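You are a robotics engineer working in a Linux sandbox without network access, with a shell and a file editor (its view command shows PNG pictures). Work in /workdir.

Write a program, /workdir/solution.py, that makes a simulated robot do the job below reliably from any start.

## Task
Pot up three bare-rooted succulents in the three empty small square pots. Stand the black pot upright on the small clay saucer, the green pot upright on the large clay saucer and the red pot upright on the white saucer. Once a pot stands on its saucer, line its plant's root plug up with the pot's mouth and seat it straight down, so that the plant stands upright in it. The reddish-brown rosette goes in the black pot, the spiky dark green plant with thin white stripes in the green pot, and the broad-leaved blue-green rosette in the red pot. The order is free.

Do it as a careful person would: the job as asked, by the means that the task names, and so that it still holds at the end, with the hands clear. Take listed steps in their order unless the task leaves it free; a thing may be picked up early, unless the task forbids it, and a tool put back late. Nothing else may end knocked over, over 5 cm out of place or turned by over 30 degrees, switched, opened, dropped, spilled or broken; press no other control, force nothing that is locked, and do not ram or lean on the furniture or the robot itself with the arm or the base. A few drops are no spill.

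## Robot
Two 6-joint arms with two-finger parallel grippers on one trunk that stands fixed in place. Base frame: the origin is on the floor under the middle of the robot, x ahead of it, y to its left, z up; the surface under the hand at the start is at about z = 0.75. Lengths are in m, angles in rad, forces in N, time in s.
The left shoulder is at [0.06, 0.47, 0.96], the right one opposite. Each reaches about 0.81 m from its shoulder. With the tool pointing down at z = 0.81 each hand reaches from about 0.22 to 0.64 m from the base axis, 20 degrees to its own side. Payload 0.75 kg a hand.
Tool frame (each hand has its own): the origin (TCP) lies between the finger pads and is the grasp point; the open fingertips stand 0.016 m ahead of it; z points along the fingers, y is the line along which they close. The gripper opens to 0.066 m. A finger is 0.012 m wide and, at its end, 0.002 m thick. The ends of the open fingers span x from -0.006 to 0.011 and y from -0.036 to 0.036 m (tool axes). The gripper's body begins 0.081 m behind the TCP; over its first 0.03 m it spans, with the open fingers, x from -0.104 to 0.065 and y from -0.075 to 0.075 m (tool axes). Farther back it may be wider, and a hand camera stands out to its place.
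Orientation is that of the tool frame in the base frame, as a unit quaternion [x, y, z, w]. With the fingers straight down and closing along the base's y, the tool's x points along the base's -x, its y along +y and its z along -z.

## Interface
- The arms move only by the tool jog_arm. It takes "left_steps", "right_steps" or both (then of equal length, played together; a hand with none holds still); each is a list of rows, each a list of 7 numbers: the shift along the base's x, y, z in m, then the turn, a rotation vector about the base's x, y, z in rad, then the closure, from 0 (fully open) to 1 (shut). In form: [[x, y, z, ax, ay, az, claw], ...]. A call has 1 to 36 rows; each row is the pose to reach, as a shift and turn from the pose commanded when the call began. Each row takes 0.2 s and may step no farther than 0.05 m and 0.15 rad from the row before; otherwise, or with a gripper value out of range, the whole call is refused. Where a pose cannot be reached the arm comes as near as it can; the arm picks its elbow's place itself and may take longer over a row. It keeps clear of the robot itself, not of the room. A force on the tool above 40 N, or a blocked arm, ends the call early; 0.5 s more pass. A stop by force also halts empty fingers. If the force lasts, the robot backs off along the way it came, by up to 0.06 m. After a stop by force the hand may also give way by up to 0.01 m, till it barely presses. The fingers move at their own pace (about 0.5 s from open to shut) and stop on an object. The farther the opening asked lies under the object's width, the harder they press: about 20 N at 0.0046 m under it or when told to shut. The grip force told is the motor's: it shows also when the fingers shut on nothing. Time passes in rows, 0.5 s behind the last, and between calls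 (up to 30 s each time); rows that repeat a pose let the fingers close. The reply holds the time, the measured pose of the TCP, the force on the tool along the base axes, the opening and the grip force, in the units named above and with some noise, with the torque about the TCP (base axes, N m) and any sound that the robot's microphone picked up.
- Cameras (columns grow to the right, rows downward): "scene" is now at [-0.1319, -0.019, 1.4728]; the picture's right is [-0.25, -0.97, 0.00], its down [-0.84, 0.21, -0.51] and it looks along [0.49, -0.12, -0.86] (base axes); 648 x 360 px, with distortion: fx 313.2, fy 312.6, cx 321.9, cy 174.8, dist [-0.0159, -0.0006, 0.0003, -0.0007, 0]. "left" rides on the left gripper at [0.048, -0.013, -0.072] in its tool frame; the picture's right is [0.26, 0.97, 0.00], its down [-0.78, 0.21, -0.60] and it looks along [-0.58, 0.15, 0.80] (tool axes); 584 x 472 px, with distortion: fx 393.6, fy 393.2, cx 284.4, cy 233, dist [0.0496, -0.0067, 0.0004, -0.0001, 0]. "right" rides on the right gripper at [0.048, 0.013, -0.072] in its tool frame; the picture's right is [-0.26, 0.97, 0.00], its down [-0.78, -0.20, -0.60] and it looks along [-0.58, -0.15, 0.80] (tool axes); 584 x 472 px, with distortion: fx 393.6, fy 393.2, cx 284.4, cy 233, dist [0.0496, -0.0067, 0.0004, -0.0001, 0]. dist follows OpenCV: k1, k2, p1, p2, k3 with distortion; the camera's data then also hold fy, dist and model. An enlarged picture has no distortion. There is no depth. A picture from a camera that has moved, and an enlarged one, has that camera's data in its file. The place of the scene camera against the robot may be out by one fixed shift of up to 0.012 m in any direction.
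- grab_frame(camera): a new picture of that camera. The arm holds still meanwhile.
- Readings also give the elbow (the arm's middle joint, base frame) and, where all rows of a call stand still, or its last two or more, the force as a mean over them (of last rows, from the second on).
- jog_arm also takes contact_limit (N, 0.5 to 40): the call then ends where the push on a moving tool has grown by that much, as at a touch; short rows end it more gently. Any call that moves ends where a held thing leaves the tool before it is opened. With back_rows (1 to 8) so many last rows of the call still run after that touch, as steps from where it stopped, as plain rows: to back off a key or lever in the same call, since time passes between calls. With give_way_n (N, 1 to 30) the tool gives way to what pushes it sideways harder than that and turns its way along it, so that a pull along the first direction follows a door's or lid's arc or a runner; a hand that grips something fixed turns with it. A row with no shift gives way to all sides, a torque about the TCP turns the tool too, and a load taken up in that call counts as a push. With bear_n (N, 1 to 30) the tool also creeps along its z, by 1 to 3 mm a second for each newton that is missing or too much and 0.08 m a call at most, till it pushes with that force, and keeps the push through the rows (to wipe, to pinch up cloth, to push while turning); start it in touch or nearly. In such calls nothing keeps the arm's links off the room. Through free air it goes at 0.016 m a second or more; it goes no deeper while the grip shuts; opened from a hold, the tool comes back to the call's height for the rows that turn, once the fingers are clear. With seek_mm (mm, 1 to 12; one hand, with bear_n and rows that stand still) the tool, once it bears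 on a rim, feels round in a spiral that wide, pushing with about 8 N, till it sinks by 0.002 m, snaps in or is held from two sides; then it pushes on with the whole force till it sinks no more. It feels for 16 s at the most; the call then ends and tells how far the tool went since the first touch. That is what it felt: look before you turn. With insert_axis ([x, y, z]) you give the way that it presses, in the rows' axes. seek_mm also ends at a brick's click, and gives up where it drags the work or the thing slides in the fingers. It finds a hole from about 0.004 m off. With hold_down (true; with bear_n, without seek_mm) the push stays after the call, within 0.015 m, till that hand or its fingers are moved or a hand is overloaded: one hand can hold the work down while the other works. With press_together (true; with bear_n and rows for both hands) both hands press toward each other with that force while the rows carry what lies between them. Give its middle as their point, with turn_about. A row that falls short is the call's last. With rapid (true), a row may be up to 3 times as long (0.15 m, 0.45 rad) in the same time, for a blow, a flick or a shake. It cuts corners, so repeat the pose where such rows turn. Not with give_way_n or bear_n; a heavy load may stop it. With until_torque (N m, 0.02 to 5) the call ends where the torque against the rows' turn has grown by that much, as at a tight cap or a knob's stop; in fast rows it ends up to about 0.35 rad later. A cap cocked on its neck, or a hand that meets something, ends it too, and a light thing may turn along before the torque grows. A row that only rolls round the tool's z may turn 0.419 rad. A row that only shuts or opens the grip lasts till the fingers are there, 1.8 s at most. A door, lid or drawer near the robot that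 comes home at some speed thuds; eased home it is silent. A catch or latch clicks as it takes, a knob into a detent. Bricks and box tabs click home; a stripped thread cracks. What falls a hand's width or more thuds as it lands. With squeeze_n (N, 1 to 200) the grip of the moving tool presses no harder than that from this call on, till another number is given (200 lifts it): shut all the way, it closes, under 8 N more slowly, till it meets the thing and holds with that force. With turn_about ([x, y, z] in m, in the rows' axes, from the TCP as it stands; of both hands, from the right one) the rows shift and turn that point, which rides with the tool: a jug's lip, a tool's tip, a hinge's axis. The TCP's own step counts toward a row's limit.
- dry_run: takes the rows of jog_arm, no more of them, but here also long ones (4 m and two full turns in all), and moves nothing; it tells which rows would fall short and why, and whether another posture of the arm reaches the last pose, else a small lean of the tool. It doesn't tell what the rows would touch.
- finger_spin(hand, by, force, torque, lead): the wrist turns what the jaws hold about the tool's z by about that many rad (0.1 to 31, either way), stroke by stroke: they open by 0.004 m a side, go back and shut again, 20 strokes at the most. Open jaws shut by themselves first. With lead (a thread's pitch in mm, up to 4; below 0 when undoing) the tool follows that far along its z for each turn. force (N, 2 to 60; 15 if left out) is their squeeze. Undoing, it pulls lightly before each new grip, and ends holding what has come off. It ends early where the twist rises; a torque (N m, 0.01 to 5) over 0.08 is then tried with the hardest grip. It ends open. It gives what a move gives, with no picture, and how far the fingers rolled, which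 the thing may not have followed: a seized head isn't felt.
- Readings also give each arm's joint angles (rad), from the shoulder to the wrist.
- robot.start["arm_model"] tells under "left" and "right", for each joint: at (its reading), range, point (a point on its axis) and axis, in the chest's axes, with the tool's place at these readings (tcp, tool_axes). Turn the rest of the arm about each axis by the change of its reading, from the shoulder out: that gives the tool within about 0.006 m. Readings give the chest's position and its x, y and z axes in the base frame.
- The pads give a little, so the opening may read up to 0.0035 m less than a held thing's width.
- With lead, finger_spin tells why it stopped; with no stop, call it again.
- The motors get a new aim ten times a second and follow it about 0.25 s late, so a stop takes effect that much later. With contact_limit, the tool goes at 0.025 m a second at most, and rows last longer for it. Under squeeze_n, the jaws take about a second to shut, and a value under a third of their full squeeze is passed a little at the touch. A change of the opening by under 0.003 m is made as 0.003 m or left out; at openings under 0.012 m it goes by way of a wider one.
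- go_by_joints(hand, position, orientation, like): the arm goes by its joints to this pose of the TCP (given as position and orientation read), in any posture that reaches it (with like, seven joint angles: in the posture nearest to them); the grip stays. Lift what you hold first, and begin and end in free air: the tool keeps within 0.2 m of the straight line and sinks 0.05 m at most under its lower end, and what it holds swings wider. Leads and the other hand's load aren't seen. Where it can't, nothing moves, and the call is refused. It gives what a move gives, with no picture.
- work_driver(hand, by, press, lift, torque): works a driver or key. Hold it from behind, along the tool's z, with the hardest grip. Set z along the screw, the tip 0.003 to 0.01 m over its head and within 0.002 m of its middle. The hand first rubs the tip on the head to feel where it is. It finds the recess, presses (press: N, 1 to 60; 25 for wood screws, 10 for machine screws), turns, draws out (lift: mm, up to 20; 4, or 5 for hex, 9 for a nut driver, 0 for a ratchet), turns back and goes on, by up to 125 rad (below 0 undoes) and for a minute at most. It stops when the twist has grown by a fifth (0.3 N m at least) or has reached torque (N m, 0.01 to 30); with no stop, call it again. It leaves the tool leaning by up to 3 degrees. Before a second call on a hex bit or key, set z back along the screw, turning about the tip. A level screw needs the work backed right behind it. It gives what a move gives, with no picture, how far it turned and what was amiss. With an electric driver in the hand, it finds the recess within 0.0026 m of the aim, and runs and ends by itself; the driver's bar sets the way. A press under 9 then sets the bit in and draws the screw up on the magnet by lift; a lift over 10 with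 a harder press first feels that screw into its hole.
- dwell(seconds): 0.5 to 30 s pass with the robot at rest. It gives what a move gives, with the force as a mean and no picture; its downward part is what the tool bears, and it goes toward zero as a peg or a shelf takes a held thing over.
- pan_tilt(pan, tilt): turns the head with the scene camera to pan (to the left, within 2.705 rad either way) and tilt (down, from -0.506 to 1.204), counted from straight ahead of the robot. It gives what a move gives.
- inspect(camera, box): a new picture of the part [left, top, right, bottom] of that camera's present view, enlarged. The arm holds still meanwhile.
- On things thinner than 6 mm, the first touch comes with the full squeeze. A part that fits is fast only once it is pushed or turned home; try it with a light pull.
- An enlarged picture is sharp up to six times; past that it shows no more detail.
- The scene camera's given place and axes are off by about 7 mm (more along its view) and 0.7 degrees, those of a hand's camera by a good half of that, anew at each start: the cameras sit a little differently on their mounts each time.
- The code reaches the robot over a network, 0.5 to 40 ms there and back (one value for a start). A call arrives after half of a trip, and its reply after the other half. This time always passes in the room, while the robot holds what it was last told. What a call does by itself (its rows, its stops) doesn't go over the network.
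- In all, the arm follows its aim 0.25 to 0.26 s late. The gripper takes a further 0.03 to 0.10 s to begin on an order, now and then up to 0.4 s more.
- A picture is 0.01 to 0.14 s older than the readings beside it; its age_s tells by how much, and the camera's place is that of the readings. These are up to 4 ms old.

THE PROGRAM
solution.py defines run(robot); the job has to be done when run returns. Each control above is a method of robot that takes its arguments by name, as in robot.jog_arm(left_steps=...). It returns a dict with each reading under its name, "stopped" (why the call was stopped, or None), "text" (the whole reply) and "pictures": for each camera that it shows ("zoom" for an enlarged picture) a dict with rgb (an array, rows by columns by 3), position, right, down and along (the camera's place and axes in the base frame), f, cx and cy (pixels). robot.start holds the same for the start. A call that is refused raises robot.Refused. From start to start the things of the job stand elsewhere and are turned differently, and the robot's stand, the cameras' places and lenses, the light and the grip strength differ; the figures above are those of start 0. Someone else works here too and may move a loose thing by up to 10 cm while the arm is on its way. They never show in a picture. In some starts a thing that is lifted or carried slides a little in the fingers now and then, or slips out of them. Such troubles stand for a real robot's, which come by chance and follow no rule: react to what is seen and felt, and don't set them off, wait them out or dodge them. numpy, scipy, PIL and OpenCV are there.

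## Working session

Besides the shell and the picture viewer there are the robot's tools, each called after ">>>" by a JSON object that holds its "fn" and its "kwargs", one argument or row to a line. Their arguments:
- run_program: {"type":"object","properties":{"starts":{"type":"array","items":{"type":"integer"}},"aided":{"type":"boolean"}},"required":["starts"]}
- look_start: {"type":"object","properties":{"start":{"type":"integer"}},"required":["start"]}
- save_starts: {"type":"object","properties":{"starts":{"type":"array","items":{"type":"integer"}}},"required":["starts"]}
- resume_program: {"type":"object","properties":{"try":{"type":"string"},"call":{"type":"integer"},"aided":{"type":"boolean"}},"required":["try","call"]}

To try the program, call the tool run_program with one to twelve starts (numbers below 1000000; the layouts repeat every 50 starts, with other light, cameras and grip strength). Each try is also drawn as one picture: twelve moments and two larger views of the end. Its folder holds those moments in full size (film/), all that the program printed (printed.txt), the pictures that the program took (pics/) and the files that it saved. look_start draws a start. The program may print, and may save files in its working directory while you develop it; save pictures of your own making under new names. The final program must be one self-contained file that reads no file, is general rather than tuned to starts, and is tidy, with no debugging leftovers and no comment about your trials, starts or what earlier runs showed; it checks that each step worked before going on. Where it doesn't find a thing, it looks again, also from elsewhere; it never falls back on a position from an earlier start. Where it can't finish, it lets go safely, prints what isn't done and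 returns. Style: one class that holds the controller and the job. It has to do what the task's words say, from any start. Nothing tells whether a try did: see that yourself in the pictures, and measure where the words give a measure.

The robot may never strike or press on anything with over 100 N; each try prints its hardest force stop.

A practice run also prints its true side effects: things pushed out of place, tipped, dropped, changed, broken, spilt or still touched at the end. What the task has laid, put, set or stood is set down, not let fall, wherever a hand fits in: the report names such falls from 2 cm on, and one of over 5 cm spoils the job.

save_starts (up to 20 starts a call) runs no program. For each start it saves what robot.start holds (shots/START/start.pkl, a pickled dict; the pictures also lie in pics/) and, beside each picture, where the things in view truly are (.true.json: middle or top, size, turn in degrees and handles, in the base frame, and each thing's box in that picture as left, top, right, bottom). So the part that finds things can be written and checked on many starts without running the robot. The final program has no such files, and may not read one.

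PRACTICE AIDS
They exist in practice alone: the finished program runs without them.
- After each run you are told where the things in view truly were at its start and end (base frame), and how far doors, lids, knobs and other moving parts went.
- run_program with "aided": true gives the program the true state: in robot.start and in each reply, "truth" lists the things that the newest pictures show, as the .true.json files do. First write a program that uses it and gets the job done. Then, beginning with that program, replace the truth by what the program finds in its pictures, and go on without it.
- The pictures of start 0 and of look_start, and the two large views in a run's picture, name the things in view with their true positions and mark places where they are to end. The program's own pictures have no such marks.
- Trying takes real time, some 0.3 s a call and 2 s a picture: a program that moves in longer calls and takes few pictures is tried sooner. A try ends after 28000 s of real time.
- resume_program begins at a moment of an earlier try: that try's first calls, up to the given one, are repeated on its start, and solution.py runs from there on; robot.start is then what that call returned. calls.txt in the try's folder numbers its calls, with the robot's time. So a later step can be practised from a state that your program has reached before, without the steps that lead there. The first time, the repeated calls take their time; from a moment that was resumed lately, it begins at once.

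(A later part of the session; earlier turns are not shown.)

```bash
cd /workdir; ls; wc -l src/*; python3 dev/lg.py 044_start202 40 95 vm | cut -c1-260
```

```text
dev
pics
runs
shots
solution.py
src
src_v1
src_v2
src_v3
src_v4
src_v5
start0
tmp
  149 src/a_head.py
   79 src/b1_leaves.py
   58 src/b2_sets.py
   83 src/b_shapes.py
  164 src/c_vision.py
  690 src/d_class.py
 1223 total

40 R [0. 0. 10.] err [-0. 0.1 0.2 -0. 0.1 -0. ] w 66.0
41 R [-181.7 -73.5 174.3] err [1.9 0.7 1.8 0.1 -0.6 -0. ] w 66.0
43 s: wS 226 0.90 [-6.2 -7.1 -0.4|0]; wS 226 0.90 [-6.2 -7.1 -0.4|0]
43 s42: lS 204 0.95 [-3.4 -5.8 -0.2|0]; sS 138 1.00 [-0.9 -4.7 0.0|0]
44 s: rP 188 0.88 [-3.1 -8.3 -1.0|-1|t1/0]; rP 188 0.88 [-3.1 -8.3 -1.0|-1|t1/0]
44 s42: gP 188 0.83 [-1.3 -5.3 0.0|-0]; bP 188 0.91 [2.0 -4.2 0.0|-1]; ECH 236 0.77 [-4.4 -5.9 0|-2]; HAW 295 0.64 [1.0 -4.1 0|-1]; HOU 160 0.53 [3.6 -3.4 0|-1]
44 FOUND wS[-4.3 -8.1 0.0|0] lS[-1.0 -7.0 -0.2|0] sS[1.7 -5.9 0.0|0] rP[-3.1 -8.3 -1.0|-1|t1/0] gP[-1.4 -5.4 0.1|-0] bP[1.8 -4.3 0.0|-1] ECH[-4.3 -5.9 0|-2] HAW[0.9 -4.1 0|-1] HOU[3.4 -3.4 0|-1]
44 PICK ECH right cost 0.15 side 135 pitch 0.05 rel yaw 11 [0.305, -0.272, 0.797] yaw -84.0 tilt 0 foot 0.75
45 R [-45.2 140.1 -118.2] err [-0.5 -1.5 -0.8 -0.4 0.6 -0.5] w 66.0
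46 s: ECH 234 0.82 [-4.2 -5.9 -0.1|-2]
47 r: F 67 0.47 ; ECH 147 0.77 [-3.2 -6.7 -0.1|-1]; ECH? 145 0.78 [-2.3 -7.1 -0.2|-2]
48 R [26.8 23.6 -37. ] err [0.1 0.2 -1.4 0.1 0. 0.3] w 66.0
49 r: F 67 0.44 ; rP 6 0.00 [-2.7 -8.3 -0.9|-1|t1/0]; ECH 85 0.82 [-3.2 -7.4 -0.2|-2]; ECH? 86 0.81 [-2.9 -7.0 -0.4|-2]
50 R [0. -1.4 -8. ] err [0.3 0.2 0.8 0.1 -0.2 0.3] w 66.0
51 r: F 67 0.43 ; rP 4 0.00 [-2.7 -8.3 -0.9|-1|t1/0]; ECH 95 0.83 [-3.1 -7.6 -0.3|-2]; ECH? 95 0.83 [-3.0 -7.5 -0.3|-2]
52 R [1.4 1.3 -47.1] err [8.2 0.4 10.3 0.7 -2.2 -0.3] w 66.0
53 R [-8.2 -0.4 -10.3] err [8.4 0.4 10.1 0.7 -1.9 0.8] w 66.0
53 BACKOUT ECH right cost 0.15 side 135 pitch 0.05 rel yaw 11 [0.31, -0.27, 0.8] yaw -84.0 tilt 7 foot 0.749
54 GRIP 0 66.0
55 R [-4.8 -3.8 69.7] err [-2.3 -1.1 -2.5 -0.1 0.2 -0.2] w 66.0
55 SURVEY
56 R [16.3 -159.9 130.7] err [0.5 2.3 0.7 -0.3 -0.1 -0. ] w 66.0
57 s: wS 226 0.76 [-4.0 -8.1 0.0|0]; lS 204 0.94 [-0.9 -7.0 -0.2|0]; sS 138 1.00 [1.6 -5.9 0.0|0]
58 s: rP 188 0.86 [-2.8 -8.2 -0.8|-1|t1/0]; rP 188 0.86 [-2.8 -8.2 -0.8|-1|t1/0]
58 s57: gP 188 0.84 [-1.1 -5.7 0.1|-0]; bP 188 0.87 [1.9 -4.5 0.0|-1]
59 s: ECH 246 0.80 [-3.3 -7.3 -0.5|-1|t1/0]; ECH 246 0.80 [-3.3 -7.3 -0.5|-1|t1/0]
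59 s57: HAW 296 0.63 [0.5 -5.0 0|-1]; HOU 161 0.64 [2.5 -4.1 0|-1]
59 FOUND wS[-4.2 -8.4 0.1|0] lS[-1.3 -7.4 -0.2|0] sS[0.9 -6.3 0.0|0] rP[-3.0 -8.5 -0.8|-1|t1/0] gP[-1.7 -6.3 0.1|-0] bP[1.1 -5.1 0.0|-1] ECH[-3.3 -7.3 -0.5|-1|t1/0] HAW[0.5 -5.0 0|-1] HOU[2.4 -4.1 0|-1]
59 PICK ECH right cost 0.45 side 135 pitch 0.05 rel yaw 13 [0.306, -0.271, 0.797] yaw -83.0 tilt 0 foot 0.75
60 R [-41.6 138.3 -116.7] err [0.9 -1.8 0.2 -0.2 0.1 -0.1] w 66.0
61 s: ECH 233 0.81 [-3.3 -7.3 -0.5|-1|t1/0]
62 r: F 67 0.46 ; ECH 145 0.73 [-3.3 -7.5 -0.4|-1|t1/0]; ECH? 134 0.74 [-4.6 -7.5 -0.4|-2|t2/0]
63 R [20.1 26.2 -37.5] err [-1.2 -1.2 -0.6 -0.1 0.3 0.2] w 66.0
64 R [1.2 1.2 0.6] err [0.7 0.5 -0.4 0.2 -0.2 -0.1] w 66.0
65 r: F 67 0.45 ; rP 9 0.00 [-3.0 -8.6 -0.8|-1|t1/0]; ECH 85 0.81 [-3.1 -8.1 -0.5|-1|t1/0]; ECH? 86 0.80 [-2.9 -7.8 -0.7|-1|t1/0]
66 R [-0.1 -1.6 -8.6] err [0.5 0.9 0.6 0.4 -0. -0. ] w 66.0
67 r: F 67 0.44 ; rP 6 0.00 [-3.0 -8.6 -0.8|-1|t1/0]; ECH 92 0.80 [-2.8 -8.3 -0.6|-2|t1/0]; ECH? 93 0.81 [-2.8 -8.2 -0.6|-2|t1/0]
68 R [2. 0.4 -46.9] err [8.4 0.4 10. 0.5 -2. 0.4] w 66.0
69 R [-8.4 -0.4 -10. ] err [-5.9 0.3 -9.1 -0.3 1.3 -0.3] w 66.0
70 R [5.9 -0.3 9.1] err [-3.4 -1.9 -2.4 -0.8 1. 0. ] w 66.0
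71 R [3.4 1.9 2.4] err [0. 0.5 0.6 -0. 0.1 -0. ] w 66.0
72 r: F 67 0.48 ; ECH 98 0.04 [-8.8 221.4 768.5|122|t1/74]; ECH? 91 0.07 [-9.4 220.5 768.3|123|t1/74]
72 BACKOUT ECH right cost 0.45 side 135 pitch 0.05 rel yaw 12 [0.315, -0.493, 0.028] yaw 154.0 tilt 74 foot 019
73 GRIP 0 66.0
74 R [-3.4 -2.7 69.9] err [-0.6 -0.7 -1.3 -0.1 -0.2 -0.2] w 66.0
74 SURVEY
75 R [20.9 -162.7 138.8] err [-0.2 0.5 0.4 0.2 -0.2 -0.2] w 66.0
76 s: wS 226 0.76 [-4.1 -8.4 0.1|0]; lS 204 0.94 [-1.4 -7.4 -0.2|0]; sS 138 0.99 [0.7 -6.4 0.0|0]
77 s: rP 188 0.89 [-3.1 -8.5 -0.7|-1|t1/0]; rP 188 0.89 [-3.1 -8.5 -0.7|-1|t1/0]
77 s76: gP 188 0.83 [-1.7 -6.4 0.1|-0]; bP 188 0.90 [1.0 -5.1 0.0|-1]
78 s: ECH 250 0.00 [-8.1 221.5 768.4|121|t1/74]; ECH 261 0.00 [-8.1 221.5 768.4|121|t1/74]
79 s: ECH 142 0.25 [177.9 145.0 775.3|-122|t0/74]; ECH 163 0.25 [177.0 131.8 775.3|-69|t0/74]; ECH 143 0.32 [168.7 153.6 775.3|-142|t0/74]; ECH 137 0.27 [171.6 152.0 775.3|-131|t0/74]; ECH 144 0.27 [181.4 123.2 775.3|-40|t0/74]
80 s: ECH 179 0.24 [292.2 497.5 769.0|76|t0/74]; ECH 170 0.23 [282.7 494.3 769.0|35|t0/74]; ECH 177 0.23 [281.6 496.2 769.0|43|t0/74]; ECH 220 0.22 [266.6 491.8 769.0|-11|t0/74]; ECH 230 0.26 [285.4 496.7 769.0|-120|t0/74]
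81 s: ECH 171 0.34 [317.2 555.4 769.0|36|t0/74]; ECH 176 0.28 [314.1 553.8 769.0|34|t0/74]; ECH 239 0.32 [306.4 546.0 769.0|-30|t0/74]; ECH 241 0.19 [280.8 556.7 769.0|-150|t0/74]; ECH 234 0.33 [307.5 546.2 769.0|-29|t0/74]
82 s: ECH 220 0.21 [265.7 492.2 769.0|-11|t0/74]; ECH 181 0.20 [266.8 502.0 769.0|44|t0/74]; ECH 172 0.25 [272.2 498.0 769.0|31|t0/74]; ECH 223 0.21 [265.6 492.2 769.0|-11|t0/74]; ECH 181 0.23 [281.8 506.9 769.0|82|t0/74]
83 s: ECH 255 0.21 [251.2 759.2 769.0|-46|t0/74]; ECH 181 0.21 [307.1 780.7 769.0|95|t0/74]; ECH 266 0.20 [253.4 772.4 769.0|168|t0/74]; ECH 224 0.16 [312.7 743.3 769.0|2|t0/74]; ECH 234 0.16 [254.2 763.7 769.0|-141|t0/74]
84 s: ECH 74 0.13 [-28.2 479.5 801.2|-151|t83/74]; ECH 65 0.14 [-24.1 476.6 798.2|-153|t82/74]; ECH 121 0.10 [-18.6 474.0 793.8|-23|t85/74]; ECH 68 0.20 [78.4 444.5 797.3|-0|t85/74]; ECH 82 0.11 [-27.6 475.1 790.3|19|t86/74]
85 s: ECH 178 0.29 [362.4 466.3 792.1|159|t87/74]; ECH 187 0.25 [358.8 494.7 792.4|174|t77/74]; ECH 184 0.25 [330.4 565.4 788.8|-27|t77/74]; ECH 174 0.30 [353.8 483.7 791.4|-173|t76/74]; ECH 188 0.31 [340.3 474.3 790.3|151|t84/74]
85 s76: HAW 296 0.63 [0.3 -5.1 0|-1]; HOU 162 0.54 [2.2 -4.3 0|-1]
86 L [-26.1 -80.2 -49.4] err [-0.9 1. -2.3 0.1 0.2 -0. ] w 66.0
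87 l: F 66 1.00 ; HOU 129 0.77 [2.2 -4.1 0|-1]
88 L [5.1 -240.5 -0.7] err [0.9 1.1 -1.2 0.2 -0.1 -0.1] w 66.0
89 l: F 66 1.00 ; HAW 147 0.64 [0.3 -4.7 0|-1]; HOU 164 0.57 [1.6 -3.8 0.0|-1]; bP 150 0.87 [0.3 -4.5 0.1|-1]; ECH 102 0.22 [317.0 507.3 769.0|61|t0/74]; ECH 58 0.36 [338.8 495.6 769.0|-24|t0/74]; ECH 58 0.36 [340.1 495.1 769.0|-17|t0/74]; ECH 172 0.16 [277.7 
90 L [25.7 316.9 49.4] err [-0.5 -2.5 2. -0.1 0.4 0.1] w 66.0
91 R [-30.4 79. -55.9] err [0.8 -0.8 0.2 -0.3 -0. -0. ] w 66.0
92 r: F 67 0.53 
93 R [-0.8 240.9 -0.2] err [0.8 -0.5 -2.4 -0.2 0.1 -0. ] w 66.0
94 r: F 67 0.52 ; HAW 169 0.66 [0.6 -4.0 -0.1|-1]; gP 150 0.98 [-1.5 -4.9 0.2|-0]; ECH 101 0.23 [258.1 471.9 769.0|37|t0/74]; ECH 52 0.38 [319.4 494.1 769.0|72|t0/74]; ECH 48 0.27 [316.4 497.6 769.0|55|t0/74]; ECH 140 0.18 [251.4 466.1 769.0|4|t0/74]; ECH 78 0
95 R [41.3 -315. 46.3] err [-1. 2.2 2.7 0.1 -0.1 -0. ] w 66.0
95 FOUND wS[-4.4 -7.6 0|0] lS[-1.1 -6.5 -0.2|0] sS[1.5 -5.4 0.0|0] rP[-3.3 -7.7 -0.8|-1|t1/0] gP[-1.5 -4.9 0.2|-0] bP[1.7 -3.7 0.1|-1] ECH MISSING HAW[0.9 -3.8 -0.1|-1] HOU[3.3 -2.9 0|-1]
```

```bash
cd /workdir; cat src/d_class.py
```

```text
class Potter:
    """The controller of both arms, what is known of the scene, and the job."""

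    def __init__(self, robot):
        self.robot = robot
        self.state, self.covariance = np.zeros(0), np.zeros((0, 0))
        self.errors = {"scene": self.unknowns([0.009] * 3 + [0.012] * 3)}
        self.arms = {hand: self.new_arm(hand) for hand in SIDES}
        saucers, pots, plants = zip(*(self.new_set(*entry) for entry in SETS))
        self.things, self.jobs = saucers + pots + plants, pots + plants
        self.overview, self.front, self.handled, self.tried = None, None, (), []
        self.read(robot.start)

    def unknowns(self, spread):
        """Add unknowns with this uncertainty to the filter; gives their indices."""
        first = len(self.state)
        self.state = np.r_[self.state, np.zeros(len(spread))]
        self.covariance = np.pad(self.covariance, (0, len(spread)))
        indices = np.arange(first, len(self.state))
        self.loosen(indices, spread)
        return indices

    def loosen(self, indices, spread):
        self.covariance[indices, indices] += np.square(spread)

    def new_arm(self, hand):
        model, chest = self.robot.start["arm_model"][hand], self.robot.start["chest position"]
        axes = np.array(model["axis"])[JOINTS]
        links = SimpleNamespace(
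            points=np.array(model["point"])[JOINTS] + chest, zero=np.array(model["at"])[JOINTS],
            axes=axes / np.linalg.norm(axes, axis=1)[:, None],
            tool=frame(np.add(model["tcp"], chest),
                       Rotation.from_matrix(np.transpose(model["tool_axes"])).as_matrix()))
        self.errors[hand] = self.unknowns([0.004] * 3 + [0.006] * 3)
        arm = SimpleNamespace(name=hand, links=links, angles=links.zero, slack=np.zeros(6),
                              claw=0.0, opening=OPEN, load=None, errors=self.unknowns(ASKEW))
        arm.mount = inverse(links.tool) @ prepare(hand, self.robot.start["pictures"][hand]).pose
        arm.fingers = self.new_thing("fingers", [(GREY, finger_parts(OPEN))], held_by=arm)
        return arm

    def new_thing(self, name, layers, **more):
        """A thing has layers of convex parts, front to back, and looks the same after a turn by
        its period.  Its pose is its base, in the frame of the tool that holds it or else of the
        robot, changed by its unknowns.  It belongs on the floor of its support."""
        points = np.vstack([parts.reshape(-1, 3) for _, parts in layers])
        thing = SimpleNamespace(
            name=name, layers=layers, middle=points.mean(axis=0), top=points[:, 2].max(),
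            points=np.vstack([points, (points + np.roll(points, 1, axis=0)) / 2]),
            radius=np.hypot(*points[:, :2].T).max(), period=0, support=None, held_by=None,
            base=np.eye(4), known=False, leafy=False, marks=None, errors=self.unknowns(np.zeros(6)))
        vars(thing).update(more)
        return thing

    def new_set(self, saucer, pot, plant):
        name, tint, hue, shape, floor = saucer
        saucer = self.new_thing(name, [(tint, shape)], hue=hue, floor=floor)
        name, tint, hue = pot
        pot = self.new_thing(name, [(SHADE, MOUTH), (tint, POT)], hue=hue, floor=POT_FLOOR,
                             period=np.pi / 2, support=saucer, grips=POT_GRIPS)
        name, tint, hue, foliage, holds = plant
        plant = self.new_thing(name, [(tint, foliage), (SOIL, PLUG)], hue=hue, leafy=True,
                               period=2 * np.pi, support=pot, grips=holds)
        saucer.kin = pot.kin = plant.kin = saucer.name
        return saucer, pot, plant

    # ---------------------------------------------------------------------- what is known

    def tool(self, arm, state=None):
        state = self.state if state is None else state
        return kinematics(arm.links, arm.angles + state[arm.errors])[0]

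    def pose(self, thing, state=None):
        state = self.state if state is None else state
        pose = nudge(thing.base, state[thing.errors])
        return self.tool(thing.held_by, state) @ pose if thing.held_by else pose

    def eye(self, view, state=None):
        """The true pose of the camera that took a view."""
        state = self.state if state is None else state
        pose = nudge(view.pose, state[self.errors[view.camera]])
        return self.tool(self.arms[view.camera], state) @ pose if view.camera in SIDES else pose

    def distance(self, view, thing):
        return np.linalg.norm(carry(self.pose(thing), thing.middle) - self.eye(view)[:3, 3])

    def seat(self, thing):
        """Where a thing belongs, turned as its support is."""
        support = self.pose(thing.support)
        return upright(support[:3, 3] + thing.support.floor * UP, heading(support))

    def in_place(self, thing):
        """Whether a thing stands upright where it belongs, and so does its support."""
        if not (thing.known and thing.support):
            return thing.known
        x, y, z = self.pose(thing)[:3, 3] - self.seat(thing)[:3, 3]
        return (self.in_place(thing.support) and np.hypot(x, y) < 0.3 * thing.support.radius
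                and z < 0.007 and lean(self.pose(thing)) < 0.15)

    def hidden_below(self, thing):
        """The height in a thing's frame below which its outline is of no use: the part of a
        plug that is in its pot, or the roots of the fingers."""
        if thing.name == "fingers":
            return -0.02
        if thing.leafy and thing.support.known:
            x, y, z = self.pose(thing)[:3, 3] - self.pose(thing.support)[:3, 3]
            if np.hypot(x, y) < 0.02 and lean(self.pose(thing)) < LYING:
                return POT_HEIGHT - z
        return -1.0

    def assume(self, thing, pose, spread, held_by=None):
        """Forget what was known of a thing's pose and start again from this one."""
        thing.base = inverse(self.tool(held_by)) @ pose if held_by else pose
        thing.held_by, thing.known = held_by, True
        self.state[thing.errors] = 0
        self.covariance[thing.errors] = self.covariance[:, thing.errors] = 0
        self.loosen(thing.errors, spread)

    def linearise(self, view, thing, state):
        """A thing's pose in the camera's frame, the unknowns on which that depends, and the
        twist that each of them gives it."""
        arms = {arm.name: arm.errors for arm in (self.arms.get(view.camera), thing.held_by) if arm}
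        indices = np.concatenate([self.errors[view.camera], thing.errors, *arms.values()])
        states = np.vstack([state, state + 1e-5 * np.eye(len(state))[indices]])
        pose, *others = [inverse(self.eye(view, s)) @ self.pose(thing, s) for s in states]
        return pose, indices, np.array([between(pose, other) for other in others]).T / 1e-5

    # ---------------------------------------------------------------------------- seeing

    def picture(self, camera, box=None):
        if box is None:
            reply = self.robot.grab_frame(camera=camera)
        else:
            reply = self.robot.inspect(camera=camera, box=[int(edge) for edge in box])
        view = prepare(camera, reply["pictures"][camera if box is None else "zoom"])
        if camera in SIDES:
            view.pose = self.arms[camera].mount
            self.loosen(self.arms[camera].errors, JITTER)
        return view

    def close_up(self, thing):
        """An enlarged view of the scene camera round the place where a thing should be."""
        view = self.overview
        middle = carry(inverse(self.eye(view)) @ self.pose(thing), thing.middle * 0.8)
        size = np.array(view.colour.shape[1::-1])
        half = size / size[1] * (thing.radius + 0.045) * view.matrix[0, 0] / middle[2]
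        centre = np.clip(project(view, middle), half, size - half)
        return self.picture("scene", np.r_[centre - half, centre + half])

    def surroundings(self, view, thing):
        """The view as it bears on one thing: without what the hands and nearer things cover,
        and with a backdrop that holds the tint of the saucers that lie behind it."""
        to_camera = inverse(self.eye(view))
        mask = np.zeros(view.colour.shape[:2], np.uint8)
        bright = view.colour.mean(axis=2, keepdims=True) > BRIGHT
        backdrop = np.float32(WHITE * bright * (self.hidden_below(thing) > 0))
        for arm in self.arms.values():
            if thing is not arm.fingers:
                paint(mask, view, carry(to_camera @ self.tool(arm), finger_parts(arm.opening)))
            if arm.name != view.camera:
                paint(mask, view, carry(to_camera @ self.tool(arm), PALM))
        for other in self.things:
            if other is thing or not other.known:
                continue
            nearer = self.distance(view, other) < self.distance(view, thing)
            hides = other.held_by or other.support and nearer
            for tint, parts in other.layers:
                if parts[..., 2].max() > self.hidden_below(other):
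                    parts = carry(to_camera @ self.pose(other), parts)
                    if hides:
                        paint(mask, view, parts)
                    else:
                        paint(backdrop, view, parts, tint * (other.support is None))
        mask = cv2.dilate(mask, np.ones((9, 9) if view.camera in SIDES else (3, 3), np.uint8))
        colour = np.where(mask[..., None] > 0, np.float32(np.nan), view.colour)
        return SimpleNamespace(matrix=view.matrix, colour=colour, backdrop=backdrop,
                               texture=view.texture, hidden_below=self.hidden_below(thing))

    def match(self, view, thing, doubt=0):
        """Fit a thing's outline to a view, with some doubt added to the filter's covariance.
        Gives the filter after that, the number of outline points, how many of them are seen, and
        the share of those that lie on an edge."""
        covariance = self.covariance + doubt
        result = SimpleNamespace(state=self.state, covariance=covariance, points=0, seen=0, fit=0)
        middle = carry(inverse(self.eye(view)) @ self.pose(thing), thing.middle)
        size = np.array(view.colour.shape[1::-1])
        margin = thing.radius * view.matrix[0, 0] / max(middle[2], 0.03)
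        if middle[2] < 0.03 or np.any(np.abs(project(view, middle) - size / 2) > size / 2 + margin):
            return result
        pose, indices, twists = self.linearise(view, thing, self.state)
        scene, prior = self.surroundings(view, thing), covariance[np.ix_(indices, indices)]
        start, _ = search(scene, thing, pose, twists @ prior @ twists.T)
        state = self.state
        for reach in (5, 3.5, 2.5, 2):
            pose, indices, twists = self.linearise(view, thing, state)
            start = pose if reach < 5 else start
            points, inward, tints = outline(scene, thing, start)
            pixels = project(view, carry(start, points))
            offsets, strength = find_edges(scene.colour, pixels, inward, tints, reach)
            result.points, result.seen = len(points), int(np.isfinite(strength).sum())
            good = strength > 0.15
            if good.sum() < 12:
                return result
            edges, inward = (pixels + offsets[:, None] * inward)[good], inward[good]
            points, normals = points[good], inward / np.sum(inward ** 2, axis=1)[:, None]

            def misses(at):
                return np.sum((project(view, carry(at, points)) - edges) * normals, axis=1)

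            miss = misses(pose)
            slopes = np.array([misses(nudge(pose, twist)) - miss for twist in 1e-5 * np.eye(6)])
            slopes = slopes.T / 1e-5 @ twists
            miss -= slopes @ (state - self.state)[indices]
            trust = np.minimum(strength[good] / 0.6, 1) / (0.8 + 0.8 / np.sum(inward ** 2, axis=1))
            left = offsets[good]
            for _ in range(4):
                weights = trust / (1 + (2 * left / reach) ** 2) ** 2
                information = slopes.T @ (slopes * weights[:, None])
                gain = covariance[:, indices] @ np.linalg.inv(
                    np.eye(len(indices)) + information @ prior)
                change = -gain @ slopes.T @ (weights * miss)
                left = miss + slopes @ change[indices]
            state = self.state + change
        covariance = covariance - gain @ information @ covariance[indices]
        result.state, result.covariance = state, (covariance + covariance.T) / 2
        result.fit = np.sum(np.minimum(strength[good] / 0.4, 1) * (np.abs(left) < 1)) / result.seen
        return result

    def track(self, view, thing, doubt=None):
        """Update the filter from a thing's outline, if it is seen about where it should be.  A
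        doubt is taken up only where it explains the view clearly better."""
        result = self.match(view, thing)
        if doubt is not None:
            other = self.match(view, thing, doubt)
            if other.fit * other.seen > 1.05 * result.fit * result.seen + 3:
                result = other
        if result.fit < MIN_FIT or result.seen < MIN_SEEN:
            return False
        self.state, self.covariance = result.state, result.covariance
        return True

    def doubt(self, arm, thing):
        """The covariance of a mishap: a held thing has slid and swung between the fingertips; or
        else the thing has shifted, and the arm is not as it was thought to be."""
        root = np.zeros((len(self.state), 12))
        if thing.held_by:
            lever, across = thing.base[:3, 3] - [0, 0, FINGERTIP], np.array([0, 1, 0])
            root[thing.errors, :6] = np.diag(2 * SLIDE)
            root[thing.errors, 6] = 0.12 * np.r_[np.cross(across, lever), across]
            root[thing.errors[:3], 7] = 0.005 * thing.base[:3, 2]
        else:
            root[thing.errors, :6], root[arm.errors, 6:] = np.diag(3 * SHIFT), np.diag(0.3 * ASKEW)
        return root @ root.T

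    def follow(self, view, thing):
        """Move a held thing as its landmarks have moved; gives how many of them were found."""
        pose, count = flow(view, *thing.marks)
        to_tool = inverse(self.tool(thing.held_by))
        pose = to_tool @ self.eye(view) @ pose
        jump = between(to_tool @ self.pose(thing), pose)
        shift, angle = np.linalg.norm(jump[:3]), np.linalg.norm(jump[3:])
        if count < MIN_MARKS or shift > 0.03 or angle > 0.6:
            return 0
        self.state[thing.errors] = between(thing.base, pose)
        self.loosen(thing.errors, 0.2 * np.repeat([shift, angle], 3))
        return count

    def look(self, view, but=None):
        """Track all that is near in a view of a hand's camera; gives the names of those seen."""
        self.track(view, self.arms[view.camera].fingers)
        near = sorted((self.distance(view, item), k) for k, item in enumerate(self.things)
                      if item.known and item is not but)
        return [self.things[k].name for distance, k in near
                if distance < 0.3 and self.track(view, self.things[k])]
< truncated lines 275-393 >
...oser look."""
        for arm in self.arms.values():
            self.park(arm)
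        if self.overview is None:
            self.read(self.robot.pan_tilt(pan=0.0, tilt=0.93))
        self.overview = self.picture("scene")
        for thing in self.things:
            if (thing.name in self.handled or not thing.known
                    or self.match(self.overview, thing).fit < MIN_FIT):
                self.find(self.overview, thing)
        self.handled = ()
        self.look_round()
        self.front = self.front or min(
            (self.pose(thing)[0, 3] for thing in self.things if thing.known), default=None)

    # ---------------------------------------------------------------------------- moving

    def read(self, reply):
        """Take over the readings of a reply."""
        for hand, arm in self.arms.items():
            axes = Rotation.from_quat(reply[hand + "_orientation"]).as_matrix()
            angles = joint_angles(arm.links, frame(reply[hand + "_position"], axes),
                                  np.array(reply[hand + "_joint angles"])[JOINTS])
            moved, arm.angles = angles - arm.angles, angles
            play, _ = self.friction(arm, angles)
            arm.slack = np.clip(arm.slack - moved, -play, play)
            self.loosen(arm.errors, DRIFT * np.sqrt(np.abs(moved).max()))
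            arm.opening = reply[hand + "_gripper_width"]
            arm.fingers.layers = [(GREY, finger_parts(arm.opening))]

    @staticmethod
    def friction(arm, angles):
        """How far each joint trails its command, and how far it sags below it.  At the shoulder
        both grow with the arm's reach."""
        reach = np.linalg.norm(kinematics(arm.links, angles)[0][:2, 3] - arm.links.points[0, :2])
        return (np.array([0.002, 0.007 + 0.029 * reach, 0.006, 0.0015, 0.003, 0.002]),
                np.array([0, 0.05 * reach, 0, 0, 0, 0]))

    def jog(self, arm, rows, **options):
        steps = [[*map(float, row), arm.claw] for row in rows]
        reply = self.robot.jog_arm(**{arm.name + "_steps": steps}, **options)
        self.read(reply)
        if reply["stopped"]:
            arm.slack = np.zeros(6)
            raise Setback(f"the {arm.name} arm was stopped: {reply['stopped']}")

    def move(self, arm, goal, step=0.028):
        """Go in a straight line to a pose, with the slack of each joint taken up on the way."""
        offsets = self.state[arm.errors]
        path = [arm.angles + offsets] * 2
        for pose in line(arm.links, self.tool(arm), goal, step):
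            path.append(joint_angles(arm.links, pose, path[-1]))
        path = np.array(path + path[-1:]) - offsets
        aims, slacks = [arm.angles + arm.slack], [arm.slack]
        for k, angles in enumerate(path):
            ahead = path[min(k + 3, len(path) - 1)] - path[max(k - 1, 0)]
            change = np.sign(ahead) * self.friction(arm, angles)[0] - slacks[-1]
            slacks.append(slacks[-1] + np.clip(change, -0.025, 0.025) * (np.abs(ahead) > 0.0008))
            aims.append(angles + slacks[-1])
        poses = [kinematics(arm.links, aim - self.friction(arm, aim)[1])[0] for aim in aims]
        for first in range(0, len(poses) - 1, 30):
            last = min(first + 30, len(poses) - 1)
            arm.slack = arm.slack + aims[last] - aims[first]
            self.jog(arm, [between(poses[first], pose) for pose in poses[first + 1:last + 1]])
            arm.slack += 0.7 * (slacks[last] - arm.slack)

    def settle(self, arm, goal, tolerance=1.5 * MM):
        """Go slowly to a pose and correct what is left."""
        for _ in range(4):
            self.move(arm, goal, 0.012)
            if np.linalg.norm(between(self.tool(arm), goal)[:3]) < tolerance:
                break

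    def room(self, poses, load=None, but=()):
        """How near a gripper at these poses, with its load (points in the tool's frame) if any,
        comes to the table, to the stores at the back of it, and to the things."""
        parts = [*finger_parts(OPEN), *PALM] + ([] if load is None else [load])
        x, _, z = np.vstack([carry(pose, np.vstack(parts)) for pose in poses]).T
        height = min(z.min() - TABLE, np.maximum(STORES_FRONT - x, z - STORES_TOP).min())
        points = [carry(inverse(pose) @ self.pose(thing), thing.points) for thing in self.things
                  if thing.known and not thing.held_by and thing.name not in but for pose in poses]
        return min(height, gap(parts, np.vstack(points))) if points else height

    def travel(self, arm, goal):
        """Go up, across and down to a pose, no higher than it takes to clear the things."""
        start = self.tool(arm)
        load = arm.load and carry(inverse(start) @ self.pose(arm.load), arm.load.points)
        for height in np.arange(min(start[2, 3], goal[2, 3]), TABLE + 0.3, 0.01):
            ends = [shifted(pose, UP * max(height - pose[2, 3], 0)) for pose in (start, goal)]
            if self.room(line(arm.links, *ends, 0.03), load) > 0.02:
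                break
        for last, pose in zip((start, *ends), (*ends, goal)):
            if not np.allclose(last, pose):
                self.move(arm, pose)

    def park(self, arm):
        side = SIDES[arm.name]
        goal = frame([0.33, 0.44 * side, 1.03], pointing(-0.1 * side))
        if np.abs(between(self.tool(arm), goal)).max() > 0.1:
            self.travel(arm, goal)

    def grip(self, arm, claw):
        arm.claw = claw
        self.jog(arm, np.zeros((8 if claw else 4, 6)), squeeze_n=SQUEEZE)

    # --------------------------------------------------------------------------- the job

    def effort(self, arm, pose, approach, *but):
        """How awkward and how cramped it is for an arm to come to a pose."""
        cost = strain(arm.links, pose)
        if cost == np.inf:
            return cost
        room = self.room([backed(pose, back) for back in (0, 0.03, 0.06)], but=but)
        return cost + strain(arm.links, approach) + (3 / np.exp(room / 0.006) if room > 0 else np.inf)

    def taking(self, arm, thing, grip, origin):
        """The effort of gripping a thing that stands at an origin."""
        return self.effort(arm, origin @ grip, backed(origin @ grip, 0.11, under=0.03), thing.name)

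    def setting(self, arm, thing, grip, site=None):
        """The effort of setting a thing on its seat, or else at a site, and the turn that it gets
        there: as far as shapes allow, the one that has the hand point away from its shoulder."""
        beneath = thing if site is not None else thing.support
        site = self.seat(thing) if site is None else site
        spin = bearing(arm.links, site) - heading(site @ grip)
        if beneath.period:
            spin -= wrap(spin, beneath.period)
        place = spun(site, spin) @ grip
        return self.effort(arm, place, shifted(place, 0.07 * UP), thing.name, beneath.name), spin

    def clearings(self, thing):
        """Free sites on the table from which a thing can be taken to its seat, each with the cost
        of that, cheapest first.  None is nearer to the table's edge than a thing stood at first."""
        onward = sorted(((cost + self.setting(arm, thing, grip)[0], arm, grip)
                         for (grip, cost), arm in product(thing.grips, self.arms.values())),
                        key=lambda entry: entry[0])[:4]
        taken = np.vstack([carry(self.pose(other), other.points)[:, :2] for other in self.things
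                           if other.known and other is not thing])
        sites = []
        for spot in product(np.arange(self.front, 0.47, 0.04), np.arange(-0.4, 0.41, 0.04)):
            if np.hypot(*(taken - spot).T).min() > thing.radius + 0.02:
                for (cost, arm, grip), spin in product(onward, (-0.6, 0, 0.6)):
                    site = frame([*spot, TABLE])
                    site = spun(site, bearing(arm.links, site) - heading(grip) + spin)
                    sites.append((site, DETOUR + cost + self.taking(arm, thing, grip, site)))
        return sorted(sites, key=lambda entry: entry[1])

    def improve(self, plan, thing, sites):
        """A plan, or a cheaper one that takes a thing to one of some sites, where None stands for
        its seat.  A plan has an arm, a grip, and the turn that the thing gets at the site."""
        origin = self.pose(thing)
        grips = RIGHTING_GRIPS if lean(origin) > LYING else thing.grips
        for (number, (grip, cost)), arm in product(enumerate(grips), self.arms.values()):
            key = (thing.name, arm.name, number)
            cost += 0.3 * self.tried.count(key)
            if cost < plan.cost:
                cost += self.taking(arm, thing, grip, origin)
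            for site, onward in sites:
                if cost + onward >= plan.cost:
                    break
                effort, spin = self.setting(arm, thing, grip, site)
                if cost + effort + onward < plan.cost:
                    plan = SimpleNamespace(cost=cost + effort + onward, arm=arm, thing=thing,
                                           grip=grip, key=key, origin=origin, site=site, spin=spin)
        return plan

    def choose(self):
        """The best next move, if there is one.  A thing that has fallen over, or that is hard to
        take straight to its seat, is first stood on a free site."""
        plan = SimpleNamespace(cost=TOO_AWKWARD)
        ready = [thing for thing in self.jobs
                 if thing.known and self.in_place(thing.support) and not self.in_place(thing)]
        for thing in ready:
            if lean(self.pose(thing)) < LYING:
                plan = self.improve(plan, thing, [(None, 0)])
        for thing in ready:
            if plan.cost > DETOUR:
                plan = self.improve(plan, thing, self.clearings(thing))
        return plan if plan.cost < TOO_AWKWARD else None

    def pick(self, plan):
        arm, thing = plan.arm, plan.thing
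        clear = thing.top - plan.grip[2, 3] + FINGERTIP + 0.012
        self.travel(arm, backed(self.pose(thing) @ plan.grip, clear + 0.04, under=0.03))
        if not self.track(self.close_up(thing), thing):
            self.loosen(thing.errors[:2], [0.02, 0.02])
        for back in (clear, clear - 0.008, 0):
            self.watch(arm, thing)
            if np.linalg.norm(between(plan.origin, self.pose(thing))[:3]) > 0.03:
                raise Setback(f"the {thing.name} has been moved")
            self.settle(arm, backed(self.pose(thing) @ plan.grip, back))
        self.watch(arm, thing)
        self.grip(arm, 1.0)
        if not NARROWEST < arm.opening < WIDEST:
            raise Setback(f"the fingers did not close on the {thing.name}")
        self.assume(thing, self.pose(thing), SLIDE if thing.leafy else STEADY, arm)
        arm.load = thing
        self.move(arm, shifted(self.tool(arm), 0.015 * UP), 0.012)
        self.watch(arm, thing)

    def over(self, arm, site, height):
        """The tool's pose that holds its load upright this high over a site."""
        return shifted(site, height * UP) @ inverse(self.pose(arm.load)) @ self.tool(arm)

    def release(self, arm, site):
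        """Open the hand, with the load taken to stand at a site, and draw it back.  Fingertips that
        catch in a pot's mouth are lifted out of it first."""
        thing, pose = arm.load, self.pose(arm.load)
        self.grip(arm, 0.0)
        if arm.opening < OPEN - 0.006:
            self.grip(arm, 1.0)
            self.move(arm, shifted(self.tool(arm), 0.005 * UP), 0.008)
            self.grip(arm, 0.0)
        arm.load = None
        self.assume(thing, upright([*pose[:2, 3], site[2, 3]], heading(pose)), STEADY)
        self.move(arm, backed(self.tool(arm), thing.top - 0.02), 0.012)

    def place(self, plan):
        arm, thing, support = plan.arm, plan.thing, plan.thing.support

        def goal(height):
            return self.over(arm, spun(self.seat(thing), plan.spin), height)

        rim = support.top - support.floor
        beside = (inverse(goal(0)) @ self.tool(arm))[1, 3]
        self.travel(arm, backed(goal(rim + 0.025), 0, aside=np.copysign(0.06, beside)))
        seen = self.watch(arm, thing, support)
        self.travel(arm, goal(rim + 0.015))
        seen += self.watch(arm, thing, support)
        view = self.close_up(support)
        seen += [item.name for item in (support.support, support, thing)
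                 if item and not item.leafy and self.track(view, item)]
        if support.name not in seen:
            raise Setback(f"the {support.name} is not where it was")
        self.settle(arm, goal(rim + 0.006))
        self.watch(arm, thing)
        if thing.leafy:
            self.settle(arm, goal(rim - 0.008))
            self.watch(arm, thing)
            tips = carry(goal(0), finger_parts(arm.opening))[..., 2].min()
            end = max(self.seat(thing)[2, 3] + rim + 2 * MM - tips, 0)
        else:
            end = -MM
        self.move(arm, goal(end + 0.006), 0.008)
        self.move(arm, goal(end), 0.008)
        self.release(arm, self.seat(thing))

    def put_down(self, arm, site):
        """Set a hand's load down on the table."""
        self.travel(arm, self.over(arm, site, 0.02))
        with suppress(Setback):
            self.watch(arm, arm.load)
        with suppress(Setback):
            self.move(arm, self.over(arm, site, 0.006), 0.008)
            self.move(arm, self.over(arm, site, -MM), 0.008)
        self.release(arm, site)

    def back_out(self, plan):
        """After a setback: put back what the hand still holds, or else open it and draw it back."""
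        arm = plan.arm
        if arm.load and arm.opening > NARROWEST:
            self.put_down(arm, plan.origin)
        elif arm.load:
            self.release(arm, plan.origin)
        else:
            self.grip(arm, 0.0)
            self.move(arm, backed(self.tool(arm), 0.07))
        self.loosen(arm.errors, 0.2 * ASKEW)

    def work(self):
        """Make one move after another, each from a fresh look at how things stand."""
        plan = None
        for moves_left in reversed(range(MOVES)):
            try:
                if plan:
                    self.back_out(plan)
                    plan = None
                self.survey()
                plan = self.choose() if moves_left > 2 else None
                if plan is None:
                    break
                self.handled = (plan.thing.name, plan.thing.support.name)
                self.tried.append(plan.key)
                self.pick(plan)
                if plan.site is None:
                    self.place(plan)
                else:
                    self.put_down(plan.arm, spun(plan.site, plan.spin))
                plan = None
            except (Setback, self.robot.Refused) as setback:
                print(f"Setback: {setback}")
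        for thing in self.jobs:
            if not self.in_place(thing):
                print(f"Not done: the {thing.name} does not stand in the {thing.support.name}")


def run(robot):
    Potter(robot).work()
```

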